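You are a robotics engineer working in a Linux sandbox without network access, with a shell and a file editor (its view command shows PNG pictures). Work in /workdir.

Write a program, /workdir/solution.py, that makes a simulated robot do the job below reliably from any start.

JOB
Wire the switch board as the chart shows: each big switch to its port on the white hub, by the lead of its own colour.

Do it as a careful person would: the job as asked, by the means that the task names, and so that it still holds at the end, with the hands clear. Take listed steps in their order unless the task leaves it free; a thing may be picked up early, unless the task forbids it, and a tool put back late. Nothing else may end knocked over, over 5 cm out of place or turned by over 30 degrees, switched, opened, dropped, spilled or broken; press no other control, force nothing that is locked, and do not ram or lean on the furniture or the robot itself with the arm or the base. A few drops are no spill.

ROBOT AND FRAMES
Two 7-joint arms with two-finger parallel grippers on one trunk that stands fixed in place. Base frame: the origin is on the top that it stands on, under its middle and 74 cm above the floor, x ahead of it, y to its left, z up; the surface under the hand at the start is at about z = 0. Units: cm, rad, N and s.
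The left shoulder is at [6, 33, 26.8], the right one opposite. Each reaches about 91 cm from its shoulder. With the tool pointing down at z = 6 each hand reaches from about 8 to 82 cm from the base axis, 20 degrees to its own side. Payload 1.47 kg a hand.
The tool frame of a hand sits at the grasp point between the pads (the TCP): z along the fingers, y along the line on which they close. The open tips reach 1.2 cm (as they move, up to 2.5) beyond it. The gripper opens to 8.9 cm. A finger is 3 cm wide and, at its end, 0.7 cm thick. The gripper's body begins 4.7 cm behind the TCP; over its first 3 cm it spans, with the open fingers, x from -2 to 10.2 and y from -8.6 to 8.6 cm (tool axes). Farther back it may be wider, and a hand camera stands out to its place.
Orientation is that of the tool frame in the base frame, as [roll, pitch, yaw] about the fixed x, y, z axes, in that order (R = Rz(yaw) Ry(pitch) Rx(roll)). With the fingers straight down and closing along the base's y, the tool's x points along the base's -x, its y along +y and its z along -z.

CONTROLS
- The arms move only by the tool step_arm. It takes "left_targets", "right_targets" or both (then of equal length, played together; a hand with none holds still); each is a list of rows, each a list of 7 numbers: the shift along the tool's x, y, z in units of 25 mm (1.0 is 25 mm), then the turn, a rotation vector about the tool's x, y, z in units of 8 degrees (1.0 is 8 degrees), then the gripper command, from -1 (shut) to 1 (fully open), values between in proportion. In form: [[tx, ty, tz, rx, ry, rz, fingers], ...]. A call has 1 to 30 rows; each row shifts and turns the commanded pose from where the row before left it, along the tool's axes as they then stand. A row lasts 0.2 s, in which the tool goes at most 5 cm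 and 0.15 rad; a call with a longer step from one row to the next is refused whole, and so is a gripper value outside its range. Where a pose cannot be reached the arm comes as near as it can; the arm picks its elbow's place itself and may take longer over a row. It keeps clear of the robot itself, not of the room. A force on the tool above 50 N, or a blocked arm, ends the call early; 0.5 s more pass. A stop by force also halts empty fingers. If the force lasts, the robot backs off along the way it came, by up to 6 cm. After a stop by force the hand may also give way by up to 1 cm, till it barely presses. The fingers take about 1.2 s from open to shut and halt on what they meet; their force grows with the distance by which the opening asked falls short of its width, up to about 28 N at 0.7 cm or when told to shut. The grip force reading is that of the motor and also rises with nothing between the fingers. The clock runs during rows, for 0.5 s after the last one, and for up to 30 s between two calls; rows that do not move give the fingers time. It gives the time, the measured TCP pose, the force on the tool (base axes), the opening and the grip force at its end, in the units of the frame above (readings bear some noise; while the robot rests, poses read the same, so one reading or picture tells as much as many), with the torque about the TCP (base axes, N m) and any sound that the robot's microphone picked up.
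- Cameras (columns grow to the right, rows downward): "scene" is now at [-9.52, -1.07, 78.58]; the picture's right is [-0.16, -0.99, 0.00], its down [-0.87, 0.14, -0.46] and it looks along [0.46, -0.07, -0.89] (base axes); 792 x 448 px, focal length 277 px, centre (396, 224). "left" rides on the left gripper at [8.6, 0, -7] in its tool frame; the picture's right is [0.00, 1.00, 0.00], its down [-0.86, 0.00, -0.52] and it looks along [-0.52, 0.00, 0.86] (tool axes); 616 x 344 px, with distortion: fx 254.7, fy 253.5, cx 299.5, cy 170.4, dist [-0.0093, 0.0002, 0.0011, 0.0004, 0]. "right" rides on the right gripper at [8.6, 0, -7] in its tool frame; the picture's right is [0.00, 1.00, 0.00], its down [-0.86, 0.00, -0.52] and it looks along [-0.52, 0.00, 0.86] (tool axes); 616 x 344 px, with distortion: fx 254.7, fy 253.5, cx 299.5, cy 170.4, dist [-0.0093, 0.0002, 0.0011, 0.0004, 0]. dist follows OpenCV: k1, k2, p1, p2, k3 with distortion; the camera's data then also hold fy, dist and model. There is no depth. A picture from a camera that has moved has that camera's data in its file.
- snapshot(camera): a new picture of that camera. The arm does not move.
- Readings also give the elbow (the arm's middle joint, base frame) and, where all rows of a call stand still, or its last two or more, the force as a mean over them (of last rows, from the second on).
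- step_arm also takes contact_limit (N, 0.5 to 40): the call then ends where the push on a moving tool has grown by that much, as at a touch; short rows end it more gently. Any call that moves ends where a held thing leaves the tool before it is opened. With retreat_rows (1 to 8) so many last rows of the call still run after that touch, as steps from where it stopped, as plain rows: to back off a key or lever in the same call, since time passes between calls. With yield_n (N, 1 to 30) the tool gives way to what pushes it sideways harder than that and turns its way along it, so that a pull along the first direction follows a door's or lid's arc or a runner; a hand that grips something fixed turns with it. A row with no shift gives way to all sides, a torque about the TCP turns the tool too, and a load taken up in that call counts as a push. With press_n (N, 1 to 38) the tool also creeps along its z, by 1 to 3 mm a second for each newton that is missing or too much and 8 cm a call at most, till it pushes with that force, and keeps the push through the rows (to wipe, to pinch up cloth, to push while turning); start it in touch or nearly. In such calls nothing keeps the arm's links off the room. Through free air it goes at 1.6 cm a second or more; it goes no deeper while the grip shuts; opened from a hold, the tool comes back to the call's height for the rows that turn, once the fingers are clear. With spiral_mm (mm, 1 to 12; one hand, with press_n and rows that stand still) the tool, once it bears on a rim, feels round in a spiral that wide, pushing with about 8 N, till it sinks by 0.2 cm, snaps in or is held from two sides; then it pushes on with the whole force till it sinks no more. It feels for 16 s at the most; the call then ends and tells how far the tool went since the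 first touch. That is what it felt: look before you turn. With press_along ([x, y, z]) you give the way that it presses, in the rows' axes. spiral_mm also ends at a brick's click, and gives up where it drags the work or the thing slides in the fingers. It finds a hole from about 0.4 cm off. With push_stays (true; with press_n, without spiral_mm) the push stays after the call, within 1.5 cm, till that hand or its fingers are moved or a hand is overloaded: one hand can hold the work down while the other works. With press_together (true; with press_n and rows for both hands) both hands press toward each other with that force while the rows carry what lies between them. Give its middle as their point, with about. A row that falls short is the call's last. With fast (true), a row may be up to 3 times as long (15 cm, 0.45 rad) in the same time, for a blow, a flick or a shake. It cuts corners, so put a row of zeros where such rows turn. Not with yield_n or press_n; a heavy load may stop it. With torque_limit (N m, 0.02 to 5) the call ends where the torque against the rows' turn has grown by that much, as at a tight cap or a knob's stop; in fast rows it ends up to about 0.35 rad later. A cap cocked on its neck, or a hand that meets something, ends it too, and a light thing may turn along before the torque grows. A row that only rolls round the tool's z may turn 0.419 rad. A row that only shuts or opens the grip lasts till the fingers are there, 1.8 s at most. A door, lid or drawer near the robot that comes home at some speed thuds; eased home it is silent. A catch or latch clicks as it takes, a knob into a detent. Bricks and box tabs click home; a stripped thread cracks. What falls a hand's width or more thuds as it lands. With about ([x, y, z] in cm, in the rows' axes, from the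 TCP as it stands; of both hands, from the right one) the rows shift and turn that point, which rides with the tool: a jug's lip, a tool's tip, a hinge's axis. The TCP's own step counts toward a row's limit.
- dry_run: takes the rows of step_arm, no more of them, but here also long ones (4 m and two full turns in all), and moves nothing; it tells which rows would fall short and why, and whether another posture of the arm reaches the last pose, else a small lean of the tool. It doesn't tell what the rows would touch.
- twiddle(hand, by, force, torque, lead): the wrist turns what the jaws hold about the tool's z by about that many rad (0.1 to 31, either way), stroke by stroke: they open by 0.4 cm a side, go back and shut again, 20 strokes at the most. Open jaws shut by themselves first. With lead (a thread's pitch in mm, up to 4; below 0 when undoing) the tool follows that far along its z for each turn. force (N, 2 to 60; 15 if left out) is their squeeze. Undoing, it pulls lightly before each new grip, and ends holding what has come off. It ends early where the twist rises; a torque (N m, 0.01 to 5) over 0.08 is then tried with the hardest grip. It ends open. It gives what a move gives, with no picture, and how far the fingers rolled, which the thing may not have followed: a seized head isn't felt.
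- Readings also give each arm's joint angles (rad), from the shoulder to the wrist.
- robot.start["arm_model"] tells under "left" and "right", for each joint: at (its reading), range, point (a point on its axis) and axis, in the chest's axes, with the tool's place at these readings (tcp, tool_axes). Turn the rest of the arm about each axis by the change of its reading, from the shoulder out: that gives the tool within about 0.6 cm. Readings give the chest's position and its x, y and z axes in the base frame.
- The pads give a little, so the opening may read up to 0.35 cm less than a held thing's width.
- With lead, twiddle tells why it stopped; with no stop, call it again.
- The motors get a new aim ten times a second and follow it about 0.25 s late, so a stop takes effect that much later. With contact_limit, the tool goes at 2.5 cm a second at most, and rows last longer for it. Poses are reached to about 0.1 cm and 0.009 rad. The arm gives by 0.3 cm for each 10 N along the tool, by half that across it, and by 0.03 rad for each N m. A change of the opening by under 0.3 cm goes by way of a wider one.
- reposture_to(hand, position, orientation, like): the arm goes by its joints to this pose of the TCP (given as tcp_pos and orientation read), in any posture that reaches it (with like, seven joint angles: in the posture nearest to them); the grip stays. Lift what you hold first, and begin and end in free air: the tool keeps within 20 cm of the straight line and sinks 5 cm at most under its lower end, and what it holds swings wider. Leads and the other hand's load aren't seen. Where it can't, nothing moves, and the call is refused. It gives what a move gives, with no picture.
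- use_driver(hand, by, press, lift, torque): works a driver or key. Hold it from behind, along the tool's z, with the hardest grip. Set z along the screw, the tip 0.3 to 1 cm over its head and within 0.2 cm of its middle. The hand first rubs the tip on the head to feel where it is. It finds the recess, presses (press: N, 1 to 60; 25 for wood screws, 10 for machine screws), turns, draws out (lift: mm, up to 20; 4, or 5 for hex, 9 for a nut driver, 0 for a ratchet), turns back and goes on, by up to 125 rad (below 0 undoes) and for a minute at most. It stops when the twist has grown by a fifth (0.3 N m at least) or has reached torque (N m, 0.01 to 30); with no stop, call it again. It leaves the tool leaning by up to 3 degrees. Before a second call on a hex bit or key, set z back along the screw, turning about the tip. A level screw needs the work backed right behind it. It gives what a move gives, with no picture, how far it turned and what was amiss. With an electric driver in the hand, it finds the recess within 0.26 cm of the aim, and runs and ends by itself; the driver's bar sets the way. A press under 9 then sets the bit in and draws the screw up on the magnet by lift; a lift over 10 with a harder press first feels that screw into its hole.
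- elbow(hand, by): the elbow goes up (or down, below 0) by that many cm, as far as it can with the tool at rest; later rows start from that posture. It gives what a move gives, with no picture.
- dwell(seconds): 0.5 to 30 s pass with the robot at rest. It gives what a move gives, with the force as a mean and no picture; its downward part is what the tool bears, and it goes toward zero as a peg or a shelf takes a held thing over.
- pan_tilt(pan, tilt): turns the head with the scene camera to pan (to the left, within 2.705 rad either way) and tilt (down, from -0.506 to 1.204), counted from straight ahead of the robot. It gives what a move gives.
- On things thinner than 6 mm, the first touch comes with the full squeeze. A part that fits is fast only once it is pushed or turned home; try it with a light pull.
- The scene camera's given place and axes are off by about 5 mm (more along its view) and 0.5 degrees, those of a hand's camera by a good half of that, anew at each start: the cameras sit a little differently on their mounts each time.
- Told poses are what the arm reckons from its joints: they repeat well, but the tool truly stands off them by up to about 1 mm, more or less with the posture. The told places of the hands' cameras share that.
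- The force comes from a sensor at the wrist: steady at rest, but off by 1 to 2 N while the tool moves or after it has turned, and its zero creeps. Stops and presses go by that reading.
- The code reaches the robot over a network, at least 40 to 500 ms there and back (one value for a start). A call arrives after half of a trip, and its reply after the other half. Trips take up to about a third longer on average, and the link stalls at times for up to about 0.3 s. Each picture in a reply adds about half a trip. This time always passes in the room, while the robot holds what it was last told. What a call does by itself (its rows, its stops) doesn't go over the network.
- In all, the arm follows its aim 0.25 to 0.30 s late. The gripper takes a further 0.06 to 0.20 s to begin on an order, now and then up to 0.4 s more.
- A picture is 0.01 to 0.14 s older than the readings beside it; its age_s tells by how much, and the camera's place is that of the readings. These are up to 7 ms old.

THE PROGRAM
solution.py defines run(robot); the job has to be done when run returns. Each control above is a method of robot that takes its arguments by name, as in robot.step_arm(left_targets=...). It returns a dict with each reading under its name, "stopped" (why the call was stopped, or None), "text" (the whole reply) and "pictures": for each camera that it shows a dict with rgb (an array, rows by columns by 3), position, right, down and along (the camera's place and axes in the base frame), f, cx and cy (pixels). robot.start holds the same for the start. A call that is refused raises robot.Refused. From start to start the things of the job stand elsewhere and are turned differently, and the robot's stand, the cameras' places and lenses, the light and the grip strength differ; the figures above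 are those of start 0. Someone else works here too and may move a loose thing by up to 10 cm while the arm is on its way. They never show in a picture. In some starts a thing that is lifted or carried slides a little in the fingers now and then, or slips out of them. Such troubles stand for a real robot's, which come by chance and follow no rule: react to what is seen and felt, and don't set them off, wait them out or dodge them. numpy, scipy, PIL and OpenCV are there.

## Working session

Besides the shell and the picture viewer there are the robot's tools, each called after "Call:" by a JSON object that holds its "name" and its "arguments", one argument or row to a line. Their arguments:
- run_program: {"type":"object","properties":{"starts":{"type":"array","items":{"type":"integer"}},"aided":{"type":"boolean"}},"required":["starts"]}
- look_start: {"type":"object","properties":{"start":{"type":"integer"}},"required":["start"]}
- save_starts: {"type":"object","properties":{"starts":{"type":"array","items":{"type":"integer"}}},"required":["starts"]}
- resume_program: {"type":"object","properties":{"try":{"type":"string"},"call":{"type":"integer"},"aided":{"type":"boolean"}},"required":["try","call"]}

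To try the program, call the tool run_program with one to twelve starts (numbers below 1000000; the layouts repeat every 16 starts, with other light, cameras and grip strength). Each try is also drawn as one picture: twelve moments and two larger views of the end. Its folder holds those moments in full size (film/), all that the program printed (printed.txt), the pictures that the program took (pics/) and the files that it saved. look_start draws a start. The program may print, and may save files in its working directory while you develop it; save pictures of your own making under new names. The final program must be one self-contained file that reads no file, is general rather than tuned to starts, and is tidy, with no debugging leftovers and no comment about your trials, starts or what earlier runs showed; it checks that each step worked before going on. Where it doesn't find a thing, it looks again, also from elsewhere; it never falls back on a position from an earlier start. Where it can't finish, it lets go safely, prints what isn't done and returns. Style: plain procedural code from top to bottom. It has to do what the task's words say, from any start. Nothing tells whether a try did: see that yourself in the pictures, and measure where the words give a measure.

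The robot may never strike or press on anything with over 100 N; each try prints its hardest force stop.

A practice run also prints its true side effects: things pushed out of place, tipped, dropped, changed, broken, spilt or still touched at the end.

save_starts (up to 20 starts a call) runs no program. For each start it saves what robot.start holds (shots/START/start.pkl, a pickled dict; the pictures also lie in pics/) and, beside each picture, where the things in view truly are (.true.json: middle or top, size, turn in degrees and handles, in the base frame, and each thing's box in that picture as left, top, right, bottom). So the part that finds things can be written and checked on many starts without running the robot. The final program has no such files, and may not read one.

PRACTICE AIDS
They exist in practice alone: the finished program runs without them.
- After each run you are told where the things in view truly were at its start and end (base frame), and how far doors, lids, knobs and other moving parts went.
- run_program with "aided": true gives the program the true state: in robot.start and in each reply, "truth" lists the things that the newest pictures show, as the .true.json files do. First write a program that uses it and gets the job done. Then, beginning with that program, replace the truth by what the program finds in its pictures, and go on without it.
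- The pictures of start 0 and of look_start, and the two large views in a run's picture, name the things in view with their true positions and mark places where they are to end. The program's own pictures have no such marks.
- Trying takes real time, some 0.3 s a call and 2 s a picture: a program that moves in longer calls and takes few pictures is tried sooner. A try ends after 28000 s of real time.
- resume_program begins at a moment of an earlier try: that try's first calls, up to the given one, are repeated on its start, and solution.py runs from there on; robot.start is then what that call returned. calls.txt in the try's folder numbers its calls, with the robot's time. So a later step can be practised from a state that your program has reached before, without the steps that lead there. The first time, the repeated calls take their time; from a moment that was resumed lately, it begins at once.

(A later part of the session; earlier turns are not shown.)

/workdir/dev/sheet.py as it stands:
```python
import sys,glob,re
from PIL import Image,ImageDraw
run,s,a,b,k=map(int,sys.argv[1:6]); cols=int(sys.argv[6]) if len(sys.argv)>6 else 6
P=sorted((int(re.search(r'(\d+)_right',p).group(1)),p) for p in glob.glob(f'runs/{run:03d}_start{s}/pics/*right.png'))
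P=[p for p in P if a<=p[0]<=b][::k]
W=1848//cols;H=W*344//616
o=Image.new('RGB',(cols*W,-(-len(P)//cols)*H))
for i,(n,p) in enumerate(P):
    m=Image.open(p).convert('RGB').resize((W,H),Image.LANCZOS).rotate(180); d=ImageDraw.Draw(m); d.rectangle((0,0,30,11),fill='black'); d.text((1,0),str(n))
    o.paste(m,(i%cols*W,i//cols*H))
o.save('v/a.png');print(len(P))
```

Call:
{"name": "run_program", "arguments": {
  "starts": [136,137,138,139,140,141,142,143]
}}

```text
start 136: the program ran to its end; ended at 636 s after 367 calls; force stops 0; side effects: none; picture: runs/036_start136/film.png
truly, at the start (base frame, cm): yellow lead middle [25.0, 22.8, 0.3]; yellow plug middle [36.3, 27.5, 0.6], turned 100.0 degrees; yellow plug middle [37.2, 22.1, 0.6], turned 100.0 degrees; red lead middle [25.3, 10.3, 0.3]; red plug middle [34.9, 17.8, 0.6], turned 115.0 degrees; red plug middle [37.3, 12.9, 0.6], turned 115.0 degrees; orange lead middle [23.2, 1.3, 0.3]; orange plug middle [35.4, 2.9, 0.6], turned 84.0 degrees; orange plug middle [34.8, -2.6, 0.6], turned 84.0 degrees; green lead middle [24.3, -8.0, 0.3]; green plug middle [36.6, -7.1, 0.6], turned 81.0 degrees; green plug middle [35.8, -12.5, 0.6], turned 81.0 degrees; blue lead middle [19.8, -22.7, 0.3]; blue plug middle [31.7, -19.7, 0.6], turned 91.0 degrees; blue plug middle [31.8, -25.2, 0.6], turned 91.0 degrees; wiring chart middle [59.4, 1.7, 14.0], turned -91.0 degrees
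truly, at the end (base frame, cm): yellow lead middle [30.9, 7.6, 1.9]; yellow plug middle [40.9, 18.5, 3.3], turned 90.0 degrees; yellow plug middle [40.9, -5.0, 3.3], turned 90.0 degrees; red lead middle [31.3, 11.7, 1.6]; red plug middle [40.9, 25.5, 3.3], turned 90.0 degrees; red plug middle [40.9, 1.0, 3.3], turned 90.0 degrees; orange lead middle [32.0, -9.2, 1.7]; orange plug middle [40.9, -2.0, 3.3], turned 89.0 degrees; orange plug middle [40.9, -23.5, 3.3], turned 89.0 degrees; green lead middle [31.2, -0.4, 1.6]; green plug middle [40.9, 11.5, 3.3], turned 91.0 degrees; green plug middle [40.9, -8.0, 3.3], turned 91.0 degrees; blue lead middle [30.0, -6.0, 1.7]; blue plug middle [40.9, 4.0, 3.3], turned 90.0 degrees; blue plug middle [40.9, -16.0, 3.3], turned 90.0 degrees; switch board middle [46.0, 1.0, 3.1], turned -90.0 degrees

start 137: the program ran to its end; ended at 768 s after 414 calls; force stops 0; side effects: none; picture: runs/036_start137/film.png
truly, at the start (base frame, cm): yellow lead middle [21.0, 14.3, 0.3]; yellow plug middle [32.7, 18.0, 0.6], turned 95.0 degrees; yellow plug middle [33.1, 12.6, 0.6], turned 95.0 degrees; red lead middle [30.2, 18.1, 0.3]; red plug middle [42.5, 19.2, 0.6], turned 81.0 degrees; red plug middle [41.6, 13.7, 0.6], turned 81.0 degrees; orange lead middle [27.1, 1.7, 0.3]; orange plug middle [39.2, 4.0, 0.6], turned 88.0 degrees; orange plug middle [39.0, -1.5, 0.6], turned 88.0 degrees; green lead middle [25.9, -16.7, 0.3]; green plug middle [35.9, -9.6, 0.6], turned 112.0 degrees; green plug middle [38.0, -14.7, 0.6], turned 112.0 degrees; blue lead middle [30.5, -30.8, 0.7]; blue plug middle [40.3, -24.2, 0.6], turned 116.0 degrees; blue plug middle [42.7, -29.2, 0.6], turned 116.0 degrees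; switch board middle [51.0, 1.0, 3.1], turned -90.0 degrees
truly, at the end (base frame, cm): yellow lead middle [35.7, 6.5, 1.5]; yellow plug middle [46.0, 18.5, 3.3], turned 90.0 degrees; yellow plug middle [45.9, -5.0, 3.3], turned 90.0 degrees; red lead middle [35.8, 13.3, 1.6]; red plug middle [45.9, 25.5, 3.3], turned 90.0 degrees; red plug middle [45.9, 1.0, 3.3], turned 90.0 degrees; orange lead middle [35.3, -12.4, 1.5]; orange plug middle [45.9, -2.0, 3.3], turned 90.0 degrees; orange plug middle [45.9, -23.5, 3.3], turned 90.0 degrees; green lead middle [35.1, 1.3, 1.4]; green plug middle [45.9, 11.5, 3.3], turned 90.0 degrees; green plug middle [45.9, -8.0, 3.3], turned 90.0 degrees; blue lead middle [34.9, -5.6, 1.8]; blue plug middle [45.9, 4.0, 3.3], turned 90.0 degrees; blue plug middle [45.9, -16.0, 3.3], turned 90.0 degrees; switch board middle [51.0, 1.0, 3.1], turned -90.0 degrees

start 138: the program ran to its end; ended at 792 s after 457 calls; force stops 0; side effects: none; picture: runs/036_start138/film.png
truly, at the start (base frame, cm): yellow lead middle [22.8, 22.3, 0.3]; yellow plug middle [33.8, 27.7, 0.6], turned 103.0 degrees; yellow plug middle [35.1, 22.4, 0.6], turned 103.0 degrees; red lead middle [22.6, 12.8, 0.3]; red plug middle [34.8, 14.2, 0.6], turned 84.0 degrees; red plug middle [34.1, 8.8, 0.6], turned 84.0 degrees; orange lead middle [20.3, 1.2, 0.3]; orange plug middle [31.9, 5.3, 0.6], turned 96.0 degrees; orange plug middle [32.5, -0.2, 0.6], turned 96.0 degrees; green lead middle [23.0, -6.2, 0.3]; green plug middle [35.3, -5.4, 0.6], turned 81.0 degrees; green plug middle [34.4, -10.8, 0.6], turned 81.0 degrees; blue lead middle [22.1, -16.6, 0.3]; blue plug middle [34.3, -18.4, 0.6], turned 69.0 degrees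; blue plug middle [32.3, -23.5, 0.6], turned 69.0 degrees; wiring chart middle [58.9, 1.0, 14.0], turned -90.0 degrees
truly, at the end (base frame, cm): yellow lead middle [31.0, 8.9, 1.9]; yellow plug middle [40.5, 19.7, 3.3], turned 90.0 degrees; yellow plug middle [40.6, -3.8, 3.3], turned 90.0 degrees; red lead middle [32.6, 13.4, 2.1]; red plug middle [40.5, 26.7, 3.3], turned 91.0 degrees; red plug middle [40.6, 2.2, 3.3], turned 91.0 degrees; orange lead middle [31.8, -8.0, 1.7]; orange plug middle [40.6, -0.8, 3.3], turned 90.0 degrees; orange plug middle [40.7, -22.3, 3.3], turned 90.0 degrees; green lead middle [31.0, 0.7, 1.5]; green plug middle [40.5, 12.7, 3.3], turned 91.0 degrees; green plug middle [40.6, -6.8, 3.3], turned 90.0 degrees; blue lead middle [31.4, -4.9, 2.3]; blue plug middle [40.7, -14.8, 3.3], turned 90.0 degrees; blue plug middle [40.6, 5.2, 3.3], turned 90.0 degrees; switch board middle [45.7, 2.2, 3.1], turned -90.0 degrees

start 139: the program ran to its end; ended at 672 s after 357 calls; force stops 0; side effects: none; picture: runs/036_start139/film.png
truly, at the start (base frame, cm): yellow lead middle [17.6, 22.0, 0.3]; yellow plug middle [28.9, 26.9, 0.6], turned 100.0 degrees; yellow plug middle [29.9, 21.5, 0.6], turned 100.0 degrees; red lead middle [19.5, 13.7, 0.3]; red plug middle [31.7, 14.6, 0.6], turned 81.0 degrees; red plug middle [30.9, 9.1, 0.6], turned 81.0 degrees; orange lead middle [24.5, -4.1, 0.3]; orange plug middle [33.1, 4.7, 0.6], turned 123.0 degrees; orange plug middle [36.0, 0.0, 0.6], turned 123.0 degrees; green lead middle [21.4, -15.6, 0.4]; green plug middle [31.5, -8.5, 0.6], turned 112.0 degrees; green plug middle [33.4, -13.4, 0.6], turned 113.0 degrees; blue lead middle [22.0, -18.1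, 0.3]; blue plug middle [34.4, -18.5, 0.6], turned 77.0 degrees; blue plug middle [32.8, -23.7, 0.6], turned 79.0 degrees; wiring chart middle [59.0, 4.0, 14.0], turned -92.0 degrees
truly, at the end (base frame, cm): yellow lead middle [29.7, 5.2, 1.8]; yellow plug middle [40.0, 17.3, 3.3], turned 90.0 degrees; yellow plug middle [40.0, -6.2, 3.3], turned 90.0 degrees; red lead middle [29.8, 11.9, 1.6]; red plug middle [39.9, 24.3, 3.3], turned 90.0 degrees; red plug middle [40.0, -0.2, 3.3], turned 90.0 degrees; orange lead middle [30.8, -10.6, 1.9]; orange plug middle [40.0, -3.2, 3.3], turned 90.0 degrees; orange plug middle [40.0, -24.7, 3.3], turned 89.0 degrees; green lead middle [30.8, -0.7, 1.7]; green plug middle [40.0, 10.3, 3.3], turned 91.0 degrees; green plug middle [40.0, -9.2, 3.3], turned 90.0 degrees; blue lead middle [29.4, -7.4, 1.9]; blue plug middle [40.0, 2.8, 3.3], turned 90.0 degrees; blue plug middle [40.0, -17.2, 3.3], turned 90.0 degrees; switch board middle [45.1, -0.2, 3.1], turned -90.0 degrees

start 140: the program ran to its end; ended at 673 s after 359 calls; force stops 0; side effects: none; picture: runs/036_start140/film.png
truly, at the start (base frame, cm): yellow lead middle [25.6, 23.6, 0.3]; yellow plug middle [37.9, 23.6, 0.6], turned 77.0 degrees; yellow plug middle [36.7, 18.3, 0.6], turned 77.0 degrees; red lead middle [23.4, 9.8, 0.3]; red plug middle [35.1, 13.5, 0.6], turned 94.0 degrees; red plug middle [35.5, 8.0, 0.6], turned 94.0 degrees; orange lead middle [25.8, 2.4, 0.3]; orange plug middle [38.0, 3.5, 0.6], turned 82.0 degrees; orange plug middle [37.3, -2.0, 0.6], turned 82.0 degrees; green lead middle [24.7, -6.9, 0.3]; green plug middle [36.9, -8.5, 0.6], turned 69.0 degrees; green plug middle [35.0, -13.7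, 0.6], turned 69.0 degrees; blue lead middle [28.5, -24.5, 0.3]; blue plug middle [39.5, -18.9, 0.6], turned 104.0 degrees; blue plug middle [40.8, -24.2, 0.6], turned 104.0 degrees; switch board middle [50.1, -0.4, 3.1], turned -91.0 degrees
truly, at the end (base frame, cm): yellow lead middle [35.2, 6.5, 1.8]; yellow plug middle [45.4, 17.2, 3.3], turned 89.0 degrees; yellow plug middle [44.9, -6.3, 3.3], turned 88.0 degrees; red lead middle [35.5, 10.9, 1.5]; red plug middle [45.6, 24.2, 3.3], turned 89.0 degrees; red plug middle [45.0, -0.3, 3.3], turned 89.0 degrees; orange lead middle [37.7, -9.1, 1.7]; orange plug middle [45.0, -3.3, 3.3], turned 88.0 degrees; orange plug middle [44.4, -24.8, 3.3], turned 88.0 degrees; green lead middle [35.2, -0.9, 1.5]; green plug middle [45.3, 10.2, 3.3], turned 89.0 degrees; green plug middle [44.8, -9.3, 3.3], turned 89.0 degrees; blue lead middle [34.0, -7.3, 1.6]; blue plug middle [45.1, 2.7, 3.3], turned 89.0 degrees; blue plug middle [44.6, -17.3, 3.3], turned 88.0 degrees; switch board middle [50.1, -0.4, 3.1], turned -91.0 degrees

start 141: the program ran to its end; ended at 700 s after 389 calls; force stops 0; side effects: none; picture: runs/036_start141/film.png
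truly, at the start (base frame, cm): yellow lead middle [24.9, 17.7, 0.3]; yellow plug middle [35.0, 24.6, 0.6], turned 111.0 degrees; yellow plug middle [37.0, 19.4, 0.6], turned 111.0 degrees; red lead middle [18.1, 8.5, 0.3]; red plug middle [29.8, 12.7, 0.6], turned 98.0 degrees; red plug middle [30.0, 7.7, 0.6], turned 99.0 degrees; orange lead middle [21.6, 3.9, 0.3]; orange plug middle [34.5, 3.7, 0.6], turned 86.0 degrees; orange plug middle [32.2, -0.5, 0.6], turned 76.0 degrees; green lead middle [23.3, -4.8, 0.3]; green plug middle [35.1, -8.5, 0.6], turned 59.0 degrees; green plug middle [32.1, -13.2, 0.6], turned 58.0 degrees; blue lead middle [20.4, -19.7, 0.3]; blue plug middle [32.6, -21.1, 0.6], turned 71.0 degrees; blue plug middle [30.7, -26.3, 0.6], turned 71.0 degrees; switch board middle [46.0, 1.0, 3.1], turned -90.0 degrees
truly, at the end (base frame, cm): yellow lead middle [30.5, 6.6, 1.7]; yellow plug middle [40.8, 18.5, 3.3], turned 89.0 degrees; yellow plug middle [40.9, -5.0, 3.3], turned 90.0 degrees; red lead middle [34.3, 10.1, 2.0]; red plug middle [40.9, 25.5, 3.3], turned -89.0 degrees; red plug middle [40.9, 1.0, 3.3], turned 80.0 degrees; orange lead middle [33.3, -8.2, 2.2]; orange plug middle [40.9, -2.0, 3.3], turned 90.0 degrees; orange plug middle [40.9, -23.5, 3.3], turned 89.0 degrees; green lead middle [31.3, -0.9, 1.7]; green plug middle [40.8, 11.5, 3.3], turned 90.0 degrees; green plug middle [40.9, -8.0, 3.3], turned 90.0 degrees; blue lead middle [30.0, -5.9, 1.7]; blue plug middle [40.9, 4.0, 3.3], turned 90.0 degrees; blue plug middle [40.9, -16.0, 3.3], turned 90.0 degrees; switch board middle [46.0, 1.0, 3.1], turned -90.0 degrees

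start 142: the program ran to its end; ended at 933 s after 479 calls; force stops 0; side effects: none; picture: runs/036_start142/film.png
truly, at the start (base frame, cm): yellow lead middle [24.8, 23.5, 0.3]; yellow plug middle [36.2, 28.0, 0.6], turned 99.0 degrees; yellow plug middle [37.1, 22.5, 0.6], turned 99.0 degrees; red lead middle [19.6, 7.9, 0.3]; red plug middle [30.5, 13.5, 0.6], turned 104.0 degrees; red plug middle [31.9, 8.2, 0.6], turned 104.0 degrees; orange lead middle [22.2, -3.4, 0.3]; orange plug middle [33.0, 2.6, 0.6], turned 106.0 degrees; orange plug middle [34.5, -2.7, 0.6], turned 106.0 degrees; green lead middle [25.1, -13.2, 0.3]; green plug middle [35.4, -8.0, 0.6], turned 95.0 degrees; green plug middle [37.9, -13.2, 0.6], turned 103.0 degrees; blue lead middle [16.0, -15.7, 0.3]; blue plug middle [27.8, -11.8, 0.6], turned 99.0 degrees; blue plug middle [28.1, -17.1, 0.6], turned 97.0 degrees; wiring chart middle [59.1, 1.1, 14.0], turned -90.0 degrees
truly, at the end (base frame, cm): yellow lead middle [31.0, 7.6, 1.9]; yellow plug middle [40.9, 18.5, 3.3], turned 90.0 degrees; yellow plug middle [40.9, -5.0, 3.3], turned 90.0 degrees; red lead middle [31.1, 11.7, 1.8]; red plug middle [40.8, 25.5, 3.3], turned 91.0 degrees; red plug middle [40.9, 1.0, 3.3], turned 90.0 degrees; orange lead middle [30.6, -11.1, 1.6]; orange plug middle [40.9, -2.0, 3.3], turned 90.0 degrees; orange plug middle [40.9, -23.5, 3.3], turned 89.0 degrees; green lead middle [30.2, 1.1, 1.3]; green plug middle [40.9, 11.5, 3.3], turned 90.0 degrees; green plug middle [40.9, -8.0, 3.3], turned 90.0 degrees; blue lead middle [30.3, -7.6, 1.8]; blue plug middle [40.9, 4.0, 3.3], turned 91.0 degrees; blue plug middle [40.9, -16.0, 3.3], turned 90.0 degrees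; switch board middle [46.0, 1.0, 3.1], turned -90.0 degrees

start 143: the program ran to its end; ended at 623 s after 350 calls; force stops 0; side effects: none; picture: runs/036_start143/film.png
truly, at the start (base frame, cm): yellow lead middle [23.5, 28.3, 0.3]; yellow plug middle [35.8, 28.0, 0.6], turned 76.0 degrees; yellow plug middle [34.4, 22.7, 0.6], turned 76.0 degrees; red lead middle [20.6, 8.1, 0.3]; red plug middle [31.7, 13.3, 0.6], turned 102.0 degrees; red plug middle [32.8, 7.9, 0.6], turned 102.0 degrees; orange lead middle [21.2, 0.8, 0.3]; orange plug middle [33.2, 3.6, 0.6], turned 91.0 degrees; orange plug middle [33.2, -1.9, 0.6], turned 91.0 degrees; green lead middle [19.3, -14.9, 0.3]; green plug middle [29.3, -8.0, 0.6], turned 112.0 degrees; green plug middle [31.5, -13.0, 0.6], turned 107.0 degrees; blue lead middle [19.3, -20.2, 0.4]; blue plug middle [31.6, -19.6, 0.6], turned 85.0 degrees; blue plug middle [30.5, -24.8, 0.6], turned 78.0 degrees; wiring chart middle [60.1, 2.8, 14.0], turned -91.0 degrees
truly, at the end (base frame, cm): yellow lead middle [30.1, 4.5, 1.8]; yellow plug middle [40.6, 16.3, 3.3], turned 89.0 degrees; yellow plug middle [40.3, -7.2, 3.3], turned 89.0 degrees; red lead middle [30.6, 10.7, 1.5]; red plug middle [40.8, 23.3, 3.3], turned 89.0 degrees; red plug middle [40.4, -1.2, 3.3], turned 89.0 degrees; orange lead middle [29.6, -13.7, 1.6]; orange plug middle [40.3, -4.2, 3.3], turned 88.0 degrees; orange plug middle [40.0, -25.7, 3.3], turned 89.0 degrees; green lead middle [29.6, -0.5, 1.3]; green plug middle [40.5, 9.3, 3.3], turned 89.0 degrees; green plug middle [40.2, -10.2, 3.3], turned 89.0 degrees; blue lead middle [29.8, -9.3, 1.8]; blue plug middle [40.4, 1.8, 3.3], turned 89.0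 degrees; blue plug middle [40.1, -18.2, 3.3], turned 89.0 degrees; switch board middle [45.5, -1.3, 3.1], turned -91.0 degrees
```

```bash
cd /workdir && cat > /tmp/chk.py <<'E'
import numpy as np
# board x,y,turn ; then yellow,red,orange,green,blue plug pairs (x,y)
D={
128:((50.8,-0.1,-89),[(45.5,17.4),(45.7,-6.1),(45.4,24.3),(45.5,-0.1),(45.7,-3.1),(45.9,-24.6),(45.6,10.4),(45.7,-9.1),(45.6,2.9),(45.8,-17.1)]),
129:((41,1,-90),[(35.9,-5),(35.9,18.5),(35.9,25.5),(35.9,1),(35.9,-2),(35.9,-23.5),(35.9,11.5),(35.9,-8),(35.9,4),(35.9,-16)]),
130:((45,4.3,-90),[(39.8,21.7),(39.9,-1.7),(39.7,28.7),(39.8,4.2),(39.9,1.3),(40.1,-20.2),(39.8,14.7),(39.9,-4.8),(39.9,7.2),(40,-12.8)]),
131:((45.3,1.3,-91),[(40.6,19),(40.1,-4.5),(40.8,26),(40.2,1.5),(40.1,-1.5),(39.7,-23),(40.4,11.9),(40,-7.6),(40.2,4.5),(39.8,-15.5)]),
132:((46,6,-90),[(40.9,23.5),(40.9,0),(40.9,30.5),(40.9,6),(40.9,3),(40.9,-18.5),(40.9,16.5),(40.9,-3),(40.9,9),(40.9,-11)]),
133:((45.1,-0.4,-91),[(40.3,17.1),(39.9,-6.3),(40.4,24.1),(40,-0.3),(40,-3.3),(39.6,-24.8),(40.2,10.1),(39.9,-9.4),(40.1,2.6),(39.8,-17.3)]),
134:((49.9,12.4,-91),[(45,30),(44.7,6.5),(45.1,36.9),(44.8,12.5),(44.7,9.5),(44.5,-12),(44.9,22.9),(44.7,3.4),(44.8,15.5),(44.6,-4.5)]),
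135:((50.1,8.5,-90),[(45,26),(45.1,2.5),(44.9,33),(45,8.5),(44.9,5.5),(45.1,-16),(44.9,19),(45,-0.5),(45,11.5),(45.1,-8.5)]),
136:((46,1,-90),[(40.9,18.5),(40.9,-5),(40.9,25.5),(40.9,1),(40.9,-2),(40.9,-23.5),(40.9,11.5),(40.9,-8),(40.9,4),(40.9,-16)]),
137:((51,1,-90),[(46,18.5),(45.9,-5),(45.9,25.5),(45.9,1),(45.9,-2),(45.9,-23.5),(45.9,11.5),(45.9,-8),(45.9,4),(45.9,-16)]),
138:((45.7,2.2,-90),[(40.5,19.7),(40.6,-3.8),(40.5,26.7),(40.6,2.2),(40.6,-0.8),(40.7,-22.3),(40.5,12.7),(40.6,-6.8),(40.7,-14.8),(40.6,5.2)]),
139:((45.1,-0.2,-90),[(40,17.3),(40,-6.2),(39.9,24.3),(40,-0.2),(40,-3.2),(40,-24.7),(40,10.3),(40,-9.2),(40,2.8),(40,-17.2)]),
140:((50.1,-0.4,-91),[(45.4,17.2),(44.9,-6.3),(45.6,24.2),(45,-0.3),(45,-3.3),(44.4,-24.8),(45.3,10.2),(44.8,-9.3),(45.1,2.7),(44.6,-17.3)]),
141:((46,1,-90),[(40.8,18.5),(40.9,-5),(40.9,25.5),(40.9,1),(40.9,-2),(40.9,-23.5),(40.8,11.5),(40.9,-8),(40.9,4),(40.9,-16)]),
142:((46,1,-90),[(40.9,18.5),(40.9,-5),(40.8,25.5),(40.9,1),(40.9,-2),(40.9,-23.5),(40.9,11.5),(40.9,-8),(40.9,4),(40.9,-16)]),
143:((45.5,-1.3,-91),[(40.6,16.3),(40.3,-7.2),(40.8,23.3),(40.4,-1.2),(40.3,-4.2),(40,-25.7),(40.5,9.3),(40.2,-10.2),(40.4,1.8),(40.1,-18.2)]),
}
W=np.sort(np.array([(17.5,-6),(24.5,0),(-24.5,-3),(10.5,-9),(-17,3)]),axis=1)
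for s,((bx,by,t),P) in D.items():
    P=np.array(P)-[bx,by]; a=-np.arctan(np.polyfit(P[:,1],P[:,0],1)[0])
    u=P@[np.cos(a),np.sin(a)]; v=P@[-np.sin(a),np.cos(a)]
    print(s,'depth %.2f..%.2f'%(u.min(),u.max()),'side err %.2f'%abs(np.sort(v.reshape(5,2),axis=1)-W).max())
E
python /tmp/chk.py; for d in runs/035_* runs/036_*; do printf "%s [%s] " $d "$(cat $d/printed.txt)"; cmp -s $d/solution.py solution.py && echo same; done
cat > /tmp/s.py <<'E'
import glob,re
from PIL import Image,ImageDraw
def pics(d): return [p for _,p in sorted((int(re.search(r'(\d+)_right',p).group(1)),p) for p in glob.glob(d+'/pics/*right.png'))]
o=Image.new('RGB',(616*3,344*2))
for i,(d,ks) in enumerate([('runs/035_start129',(-10,-9)),('runs/035_start134',(-10,-6)),('runs/036_start141',(-10,-6))]):
    P=pics(d)
    for j,k in enumerate(ks):
        m=Image.open(P[k]).convert('RGB').rotate(180); ImageDraw.Draw(m).text((2,2),P[k],fill='black'); o.paste(m,(616*i,344*j))
o.save('v/a.png')
E
python /tmp/s.py
```

```text
128 depth -5.30..-5.10 side err 0.05
129 depth -5.10..-5.10 side err 0.00
130 depth -5.20..-5.07 side err 0.06
131 depth -5.17..-5.05 side err 0.09
132 depth -5.10..-5.10 side err 0.00
133 depth -5.11..-5.03 side err 0.08
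134 depth -5.16..-5.09 side err 0.06
135 depth -5.21..-5.02 side err 0.02
136 depth -5.10..-5.10 side err 0.00
137 depth -5.12..-5.02 side err 0.00
138 depth -5.15..-5.08 side err 0.02
139 depth -5.17..-5.08 side err 0.01
140 depth -5.12..-5.03 side err 0.03
141 depth -5.19..-5.07 side err 0.01
142 depth -5.17..-5.08 side err 0.01
143 depth -5.17..-5.08 side err 0.02
runs/035_start128 [] same
runs/035_start129 [] same
runs/035_start130 [] same
runs/035_start131 [] same
runs/035_start132 [] same
runs/035_start133 [] same
runs/035_start134 [] same
runs/035_start135 [] same
runs/036_start136 [] same
runs/036_start137 [] same
runs/036_start138 [] same
runs/036_start139 [] same
runs/036_start140 [] same
runs/036_start141 [] same
runs/036_start142 [] same
runs/036_start143 [] same
```

View /workdir/v/a.png

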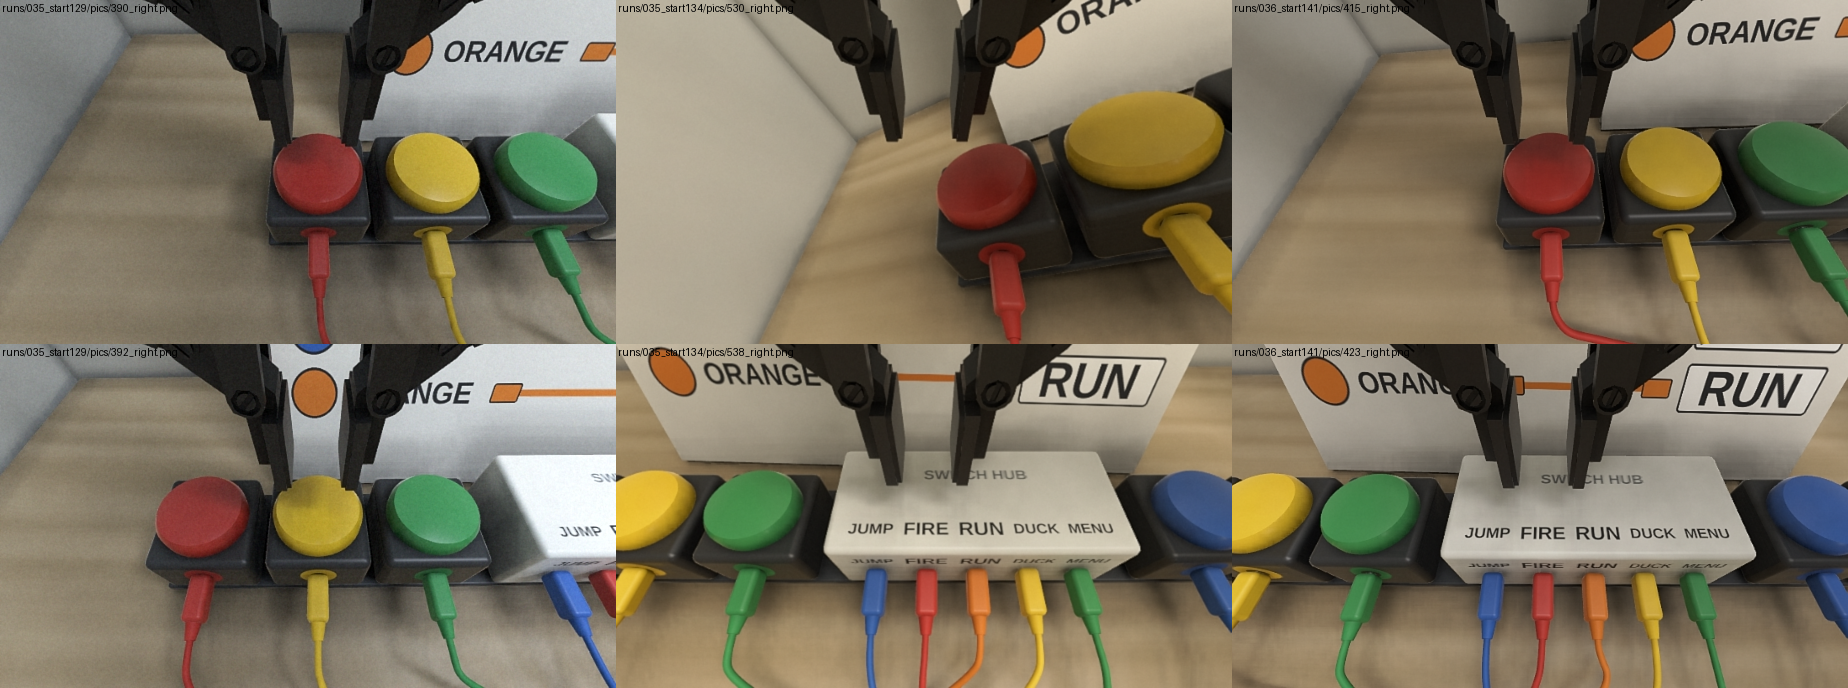

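```bash
cd /workdir && cat dev/gaps.py | head -30; cat > /tmp/s.py <<'E'
import glob,re
from PIL import Image,ImageDraw
def pics(d): return [p for _,p in sorted((int(re.search(r'(\d+)_right',p).group(1)),p) for p in glob.glob(d+'/pics/*right.png'))]
P=pics('runs/035_start128')
o=Image.new('RGB',(1600,1000))
for j,k in enumerate((-6,-5)):
    m=Image.open(P[k]).convert('RGB').rotate(180).crop((160,180,480,280)).resize((1600,500),Image.LANCZOS); o.paste(m,(0,500*j))
o.save('v/a.png')
ds=sorted(glob.glob('runs/035_*')+glob.glob('runs/036_*'))
o=Image.new('RGB',(462*4,258*4))
for i,d in enumerate(ds):
    m=Image.open(pics(d)[3]).convert('RGB').rotate(180).resize((462,258),Image.LANCZOS); ImageDraw.Draw(m).text((2,246),d,fill='black'); o.paste(m,(462*(i%4),258*(i//4)))
o.save('v/b.png')
E
python /tmp/s.py
```

```text
import sys,glob,re
for f in sorted(glob.glob(f'runs/{int(sys.argv[1]):03d}_start*/log.txt')):
    out=[]
    for m in re.finditer(r'> take(.*?)< take (\w+)',open(f).read(),re.S):
        g=[float(x) for x in re.findall(r'gap ([-\d.]+)',m.group(1))]
        if m.group(2)=='True': out.append('%.2f/%.2f'%tuple(g[-2:]))
        elif 0.6<g[-1]<2: out.append('P%.2f'%g[-1])
    print(f[9:-8],*out)
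```

View /workdir/v/a.png

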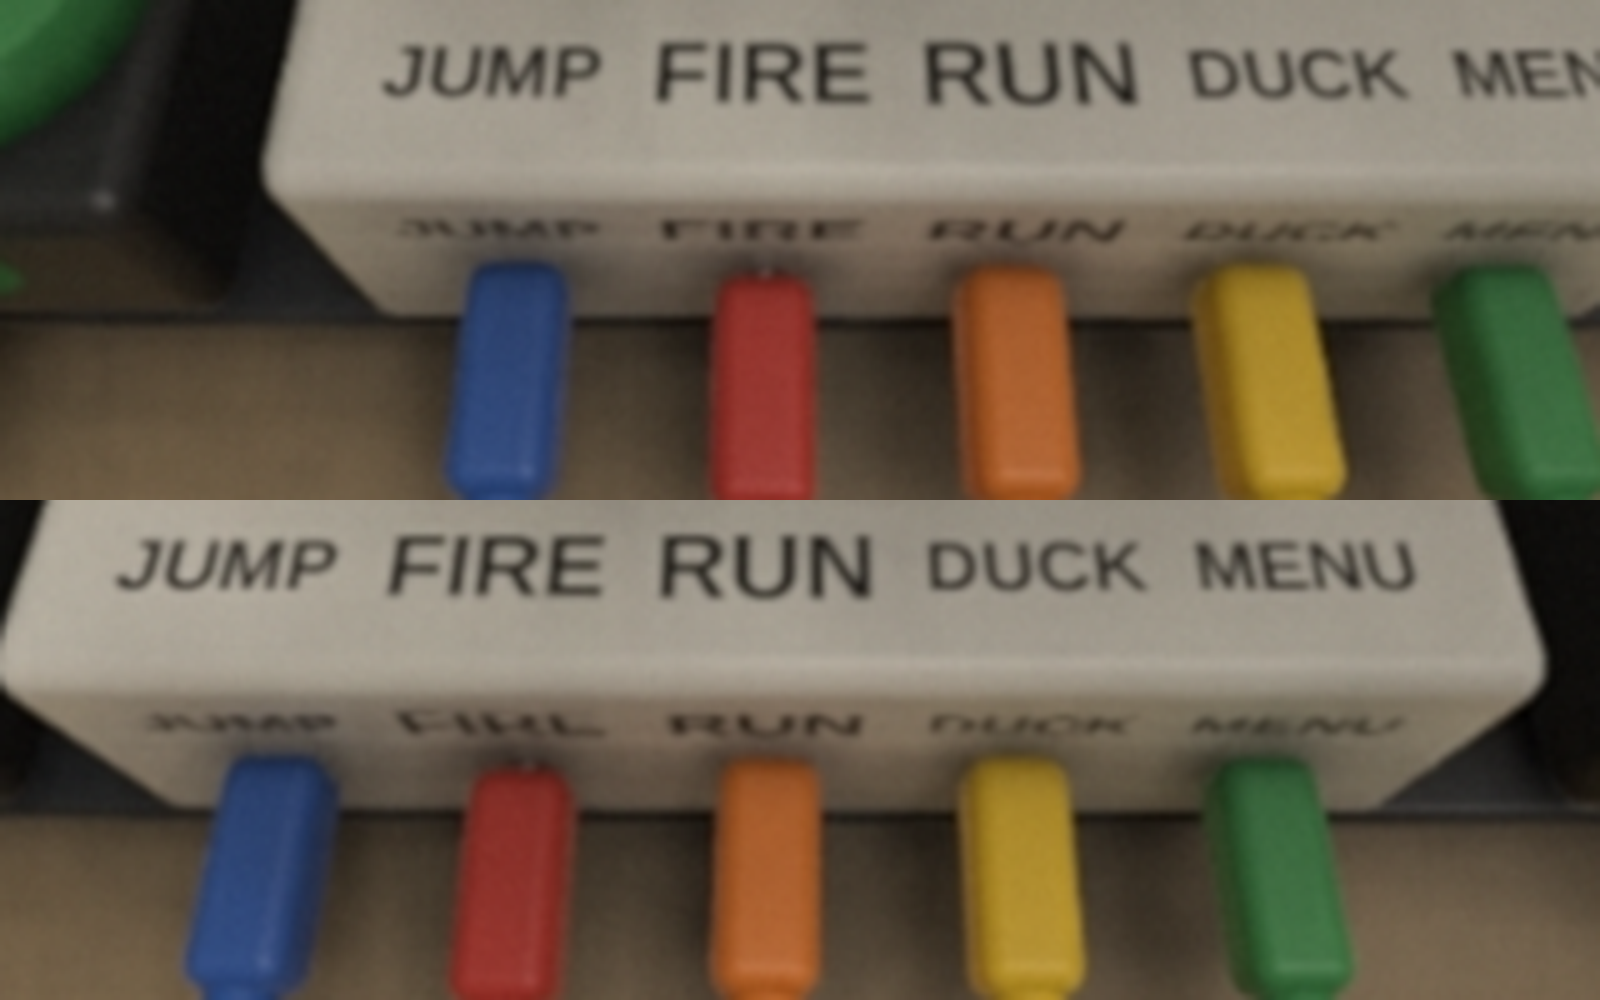

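View /workdir/v/b.png

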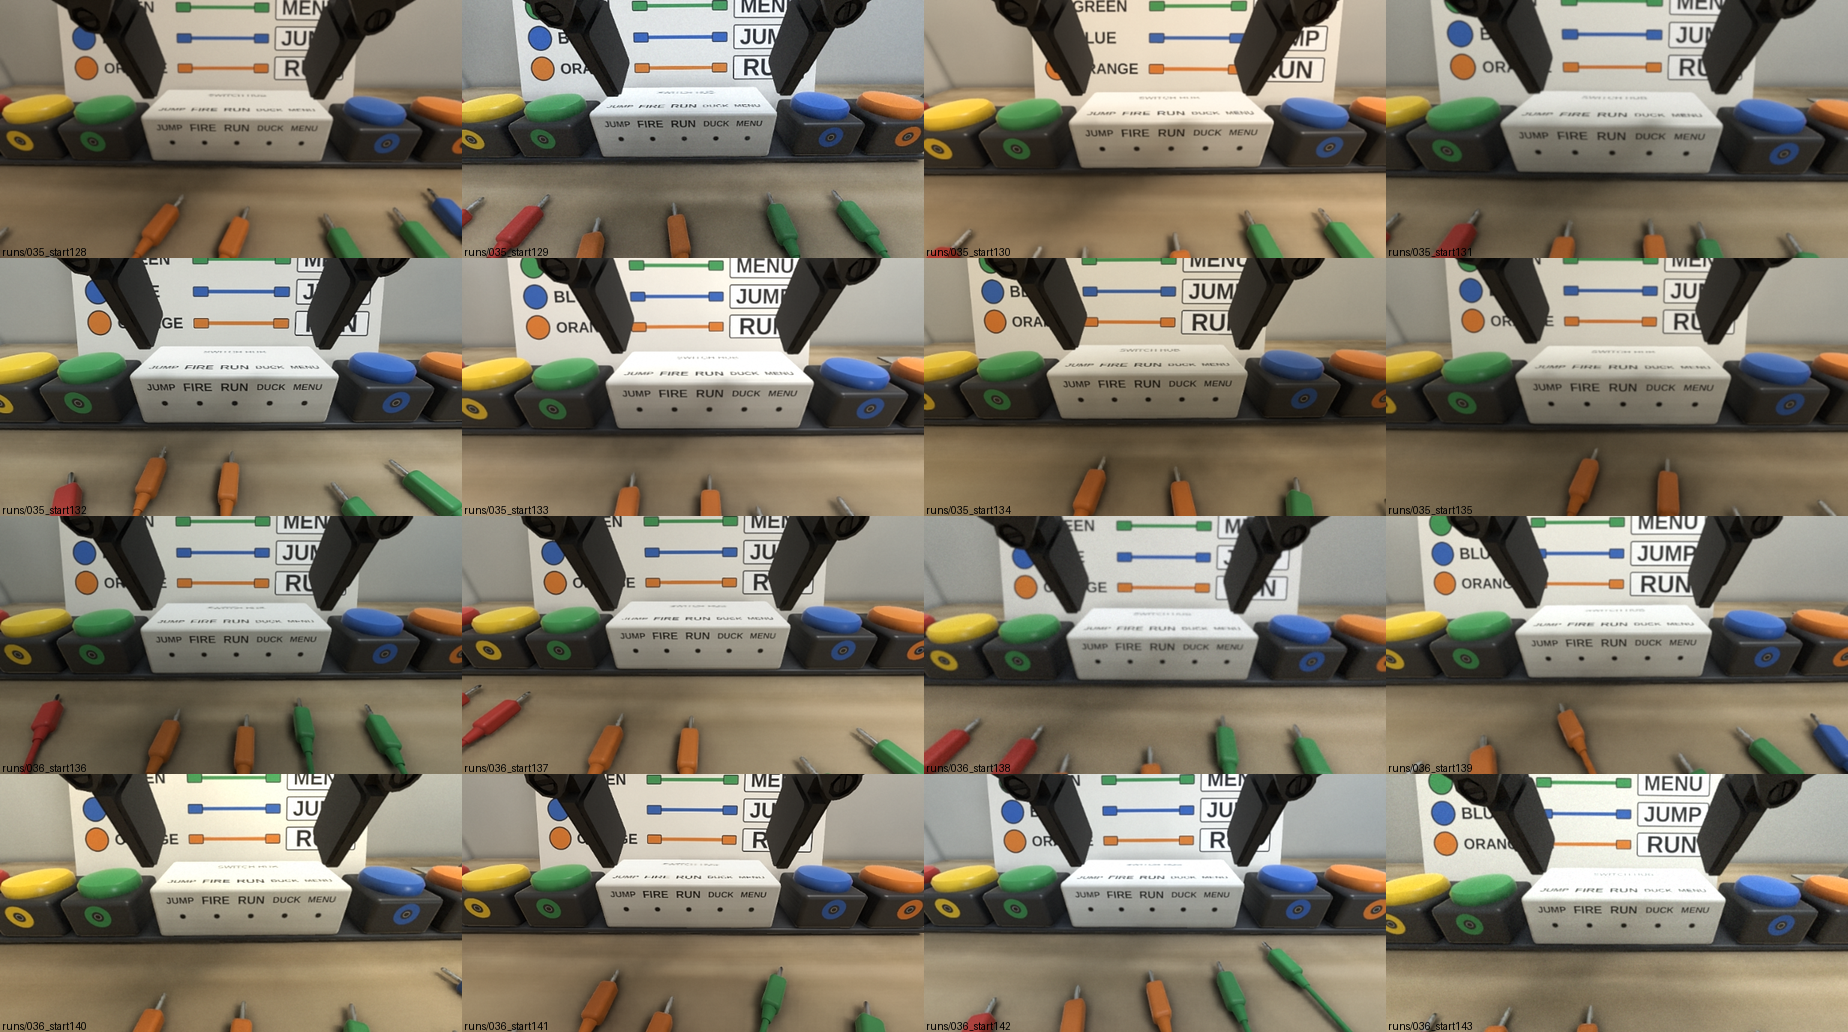

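```bash
cd /workdir && cat dev/peek.py; cat dev/map.py; ls src; cat src/z_*.py; python dev/sheet.py 35 128 0 420 1 10
```

```text
def run(robot):
    print([l for l in robot.start["text"].split("\n") if not l.startswith(("left","chest","head","right_elbow","right joints"))])
    robot.snapshot(camera="right")
import sys,glob,re
run,s,a,b=map(int,sys.argv[1:5]);d=f'runs/{run:03d}_start{s}'
P=sorted(int(re.search(r'(\d+)_right',p).group(1)) for p in glob.glob(d+'/pics/*right.png'))[1:]
t0=0;out=[]
for l in open(d+'/calls.txt'):
    n,t,_,w=l.split()[:4]
    p=P.pop(0) if w=='snapshot' and P else None
    if a<=int(n)<=b: out.append(f"{n}:{'pic%s'%p if p else '%.1f'%(float(t)-t0)}{'R' if 'repo' in w else ''}")
    t0=float(t)
print(' '.join(out))
a_head.py
b_vision.py
c_plugs.py
d_motion.py
e_job.py
z_dev.py


# ---- development logging
import pickle, time, traceback
np.set_printoptions(precision=2, suppress=True, linewidth=250)
DBG = {}
_L = {"depth": 0, "views": [], "truth": None, "calls": 0, "f": None, "ev": []}


def _s(x):
    if isinstance(x, dict):
        if "rgb" in x: return "<view %s>" % x.get("n")
        if "robot" in x: return ""
        return "{" + ", ".join(f"{k}:{_s(v)}" for k, v in x.items()) + "}"
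    if isinstance(x, np.ndarray):
        if x.shape == (3, 3): return "R" + str(Rotation.from_matrix(x @ np.diag([-1., 1, -1])).as_euler("ZYX"))
        return str(x) if x.size < 13 else f"<{x.shape}>"
    if isinstance(x, (list, tuple)): return "(" + ", ".join(_s(v) for v in x[:12]) + ")"
    if isinstance(x, (float, np.floating)): return "%.2f" % x
    return str(x)


def NOTE(*a):
    _L["f"].write(" " * _L["depth"] + " ".join(_s(x) for x in a) + "\n"); _L["f"].flush()


def TERR(colour, plug):
    L = [t for t in _L["truth"] or [] if t["name"] == colour + " plug"]
    if not L: return None
    t = min(L, key=lambda t: np.linalg.norm(t["centre"] - plug[:3]))
    d = plug[:3] + 0.25 * plug_axes(plug)[:, 0] - t["centre"]
    return np.array([d @ heading(plug[3]), d @ leftward(plug[3]), d[2], (np.degrees(plug[3]) - t["yaw"]) % 180 - 90, t["tilt"] - 90])


class _Robot:
    def __init__(self, robot): self.r = robot; self.start = robot.start; self.Refused = robot.Refused
    def __getattr__(self, name):
        def call(**k):
            r = getattr(self.r, name)(**k); _L["calls"] += 1
            if r.get("truth") and name == "snapshot": _L["truth"] = r["truth"]
            if "right_tcp_pos" in r:
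                extra = [l[:110] for l in r["text"].split("\n") if not l.startswith(("t:", "left", "right", "chest", "head ", "stops so far"))]
                NOTE("#%d" % _L["calls"], "t", r["t"], np.array(r["right_tcp_pos"]), read_pose(r)[1], "F", np.array(r["right_wrist_force"]), "gap", r["right_finger_gap"],
                     "j", np.round(r["right_joint angles"], 1)[[0, 1, 2, 4, 6]], {a: b for a, b in k.items() if "targets" not in a}, *extra)
                _L["t"] = r["t"]
                if "leant" in r["text"]: _L["ev"].append("!L")
            return r
        return call


def _trace(name):
    inner = globals()[name]
    def outer(*a, **k):
        NOTE(">", name, *[x for x in a if not isinstance(x, list)]); _L["depth"] += 1
        try: r = inner(*a, **k)
        finally: _L["depth"] -= 1
        NOTE("<", name, r, TERR(a[1], r[0]) if name == "inspect_plug" and r else "")
        if name == "pull_cord": _L["ev"].append("~")
        if name == "plug_in": _L["ev"].append(a[1][0].upper() if r else a[1][0])
        if name in ("inspect_plug", "plan_grip", "choose_plug", "open_sides", "check_hold", "take"): _L["views"][-1].setdefault("res", []).append((name, [x for x in a[1:] if not isinstance(x, dict)], r))
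        return r
    globals()[name] = outer


for _n in "read_wiring choose_plug inspect_plug plan_grip open_sides take check_hold push_home insert plug_in follow_board let_go pull_cord check_socket".split():
    if _n in globals(): _trace(_n)
_look = look


def look(job, *a, **k):
    v = _look(job, *a, **k); v["n"] = _L["calls"]
    tag = next(f.name for f in traceback.extract_stack()[-2::-1] if not f.name.startswith(("look", "<")))
    _L["views"].append(dict({k: v[k] for k in ("at", "axes", "focal", "centre", "dist", "told", "tool", "gap", "n")}, truth=_L["truth"], tag=tag,
                            job=pickle.loads(pickle.dumps({k: x for k, x in job.items() if k not in ("robot", "now")}))))
    NOTE("look", v["n"], tag)
    return v


_run = run
ATTEMPTS = 32


def run(robot):
    _L["f"] = open("log.txt", "w"); t0 = time.process_time()
    try: _run(_Robot(robot))
    except Exception: print(traceback.format_exc()[-600:])
    pickle.dump(_L["views"], open("views.pkl", "wb"))
    print("".join(_L["ev"]), "t", _L.get("t"), "cpu %.0f" % (time.process_time() - t0))
91
```

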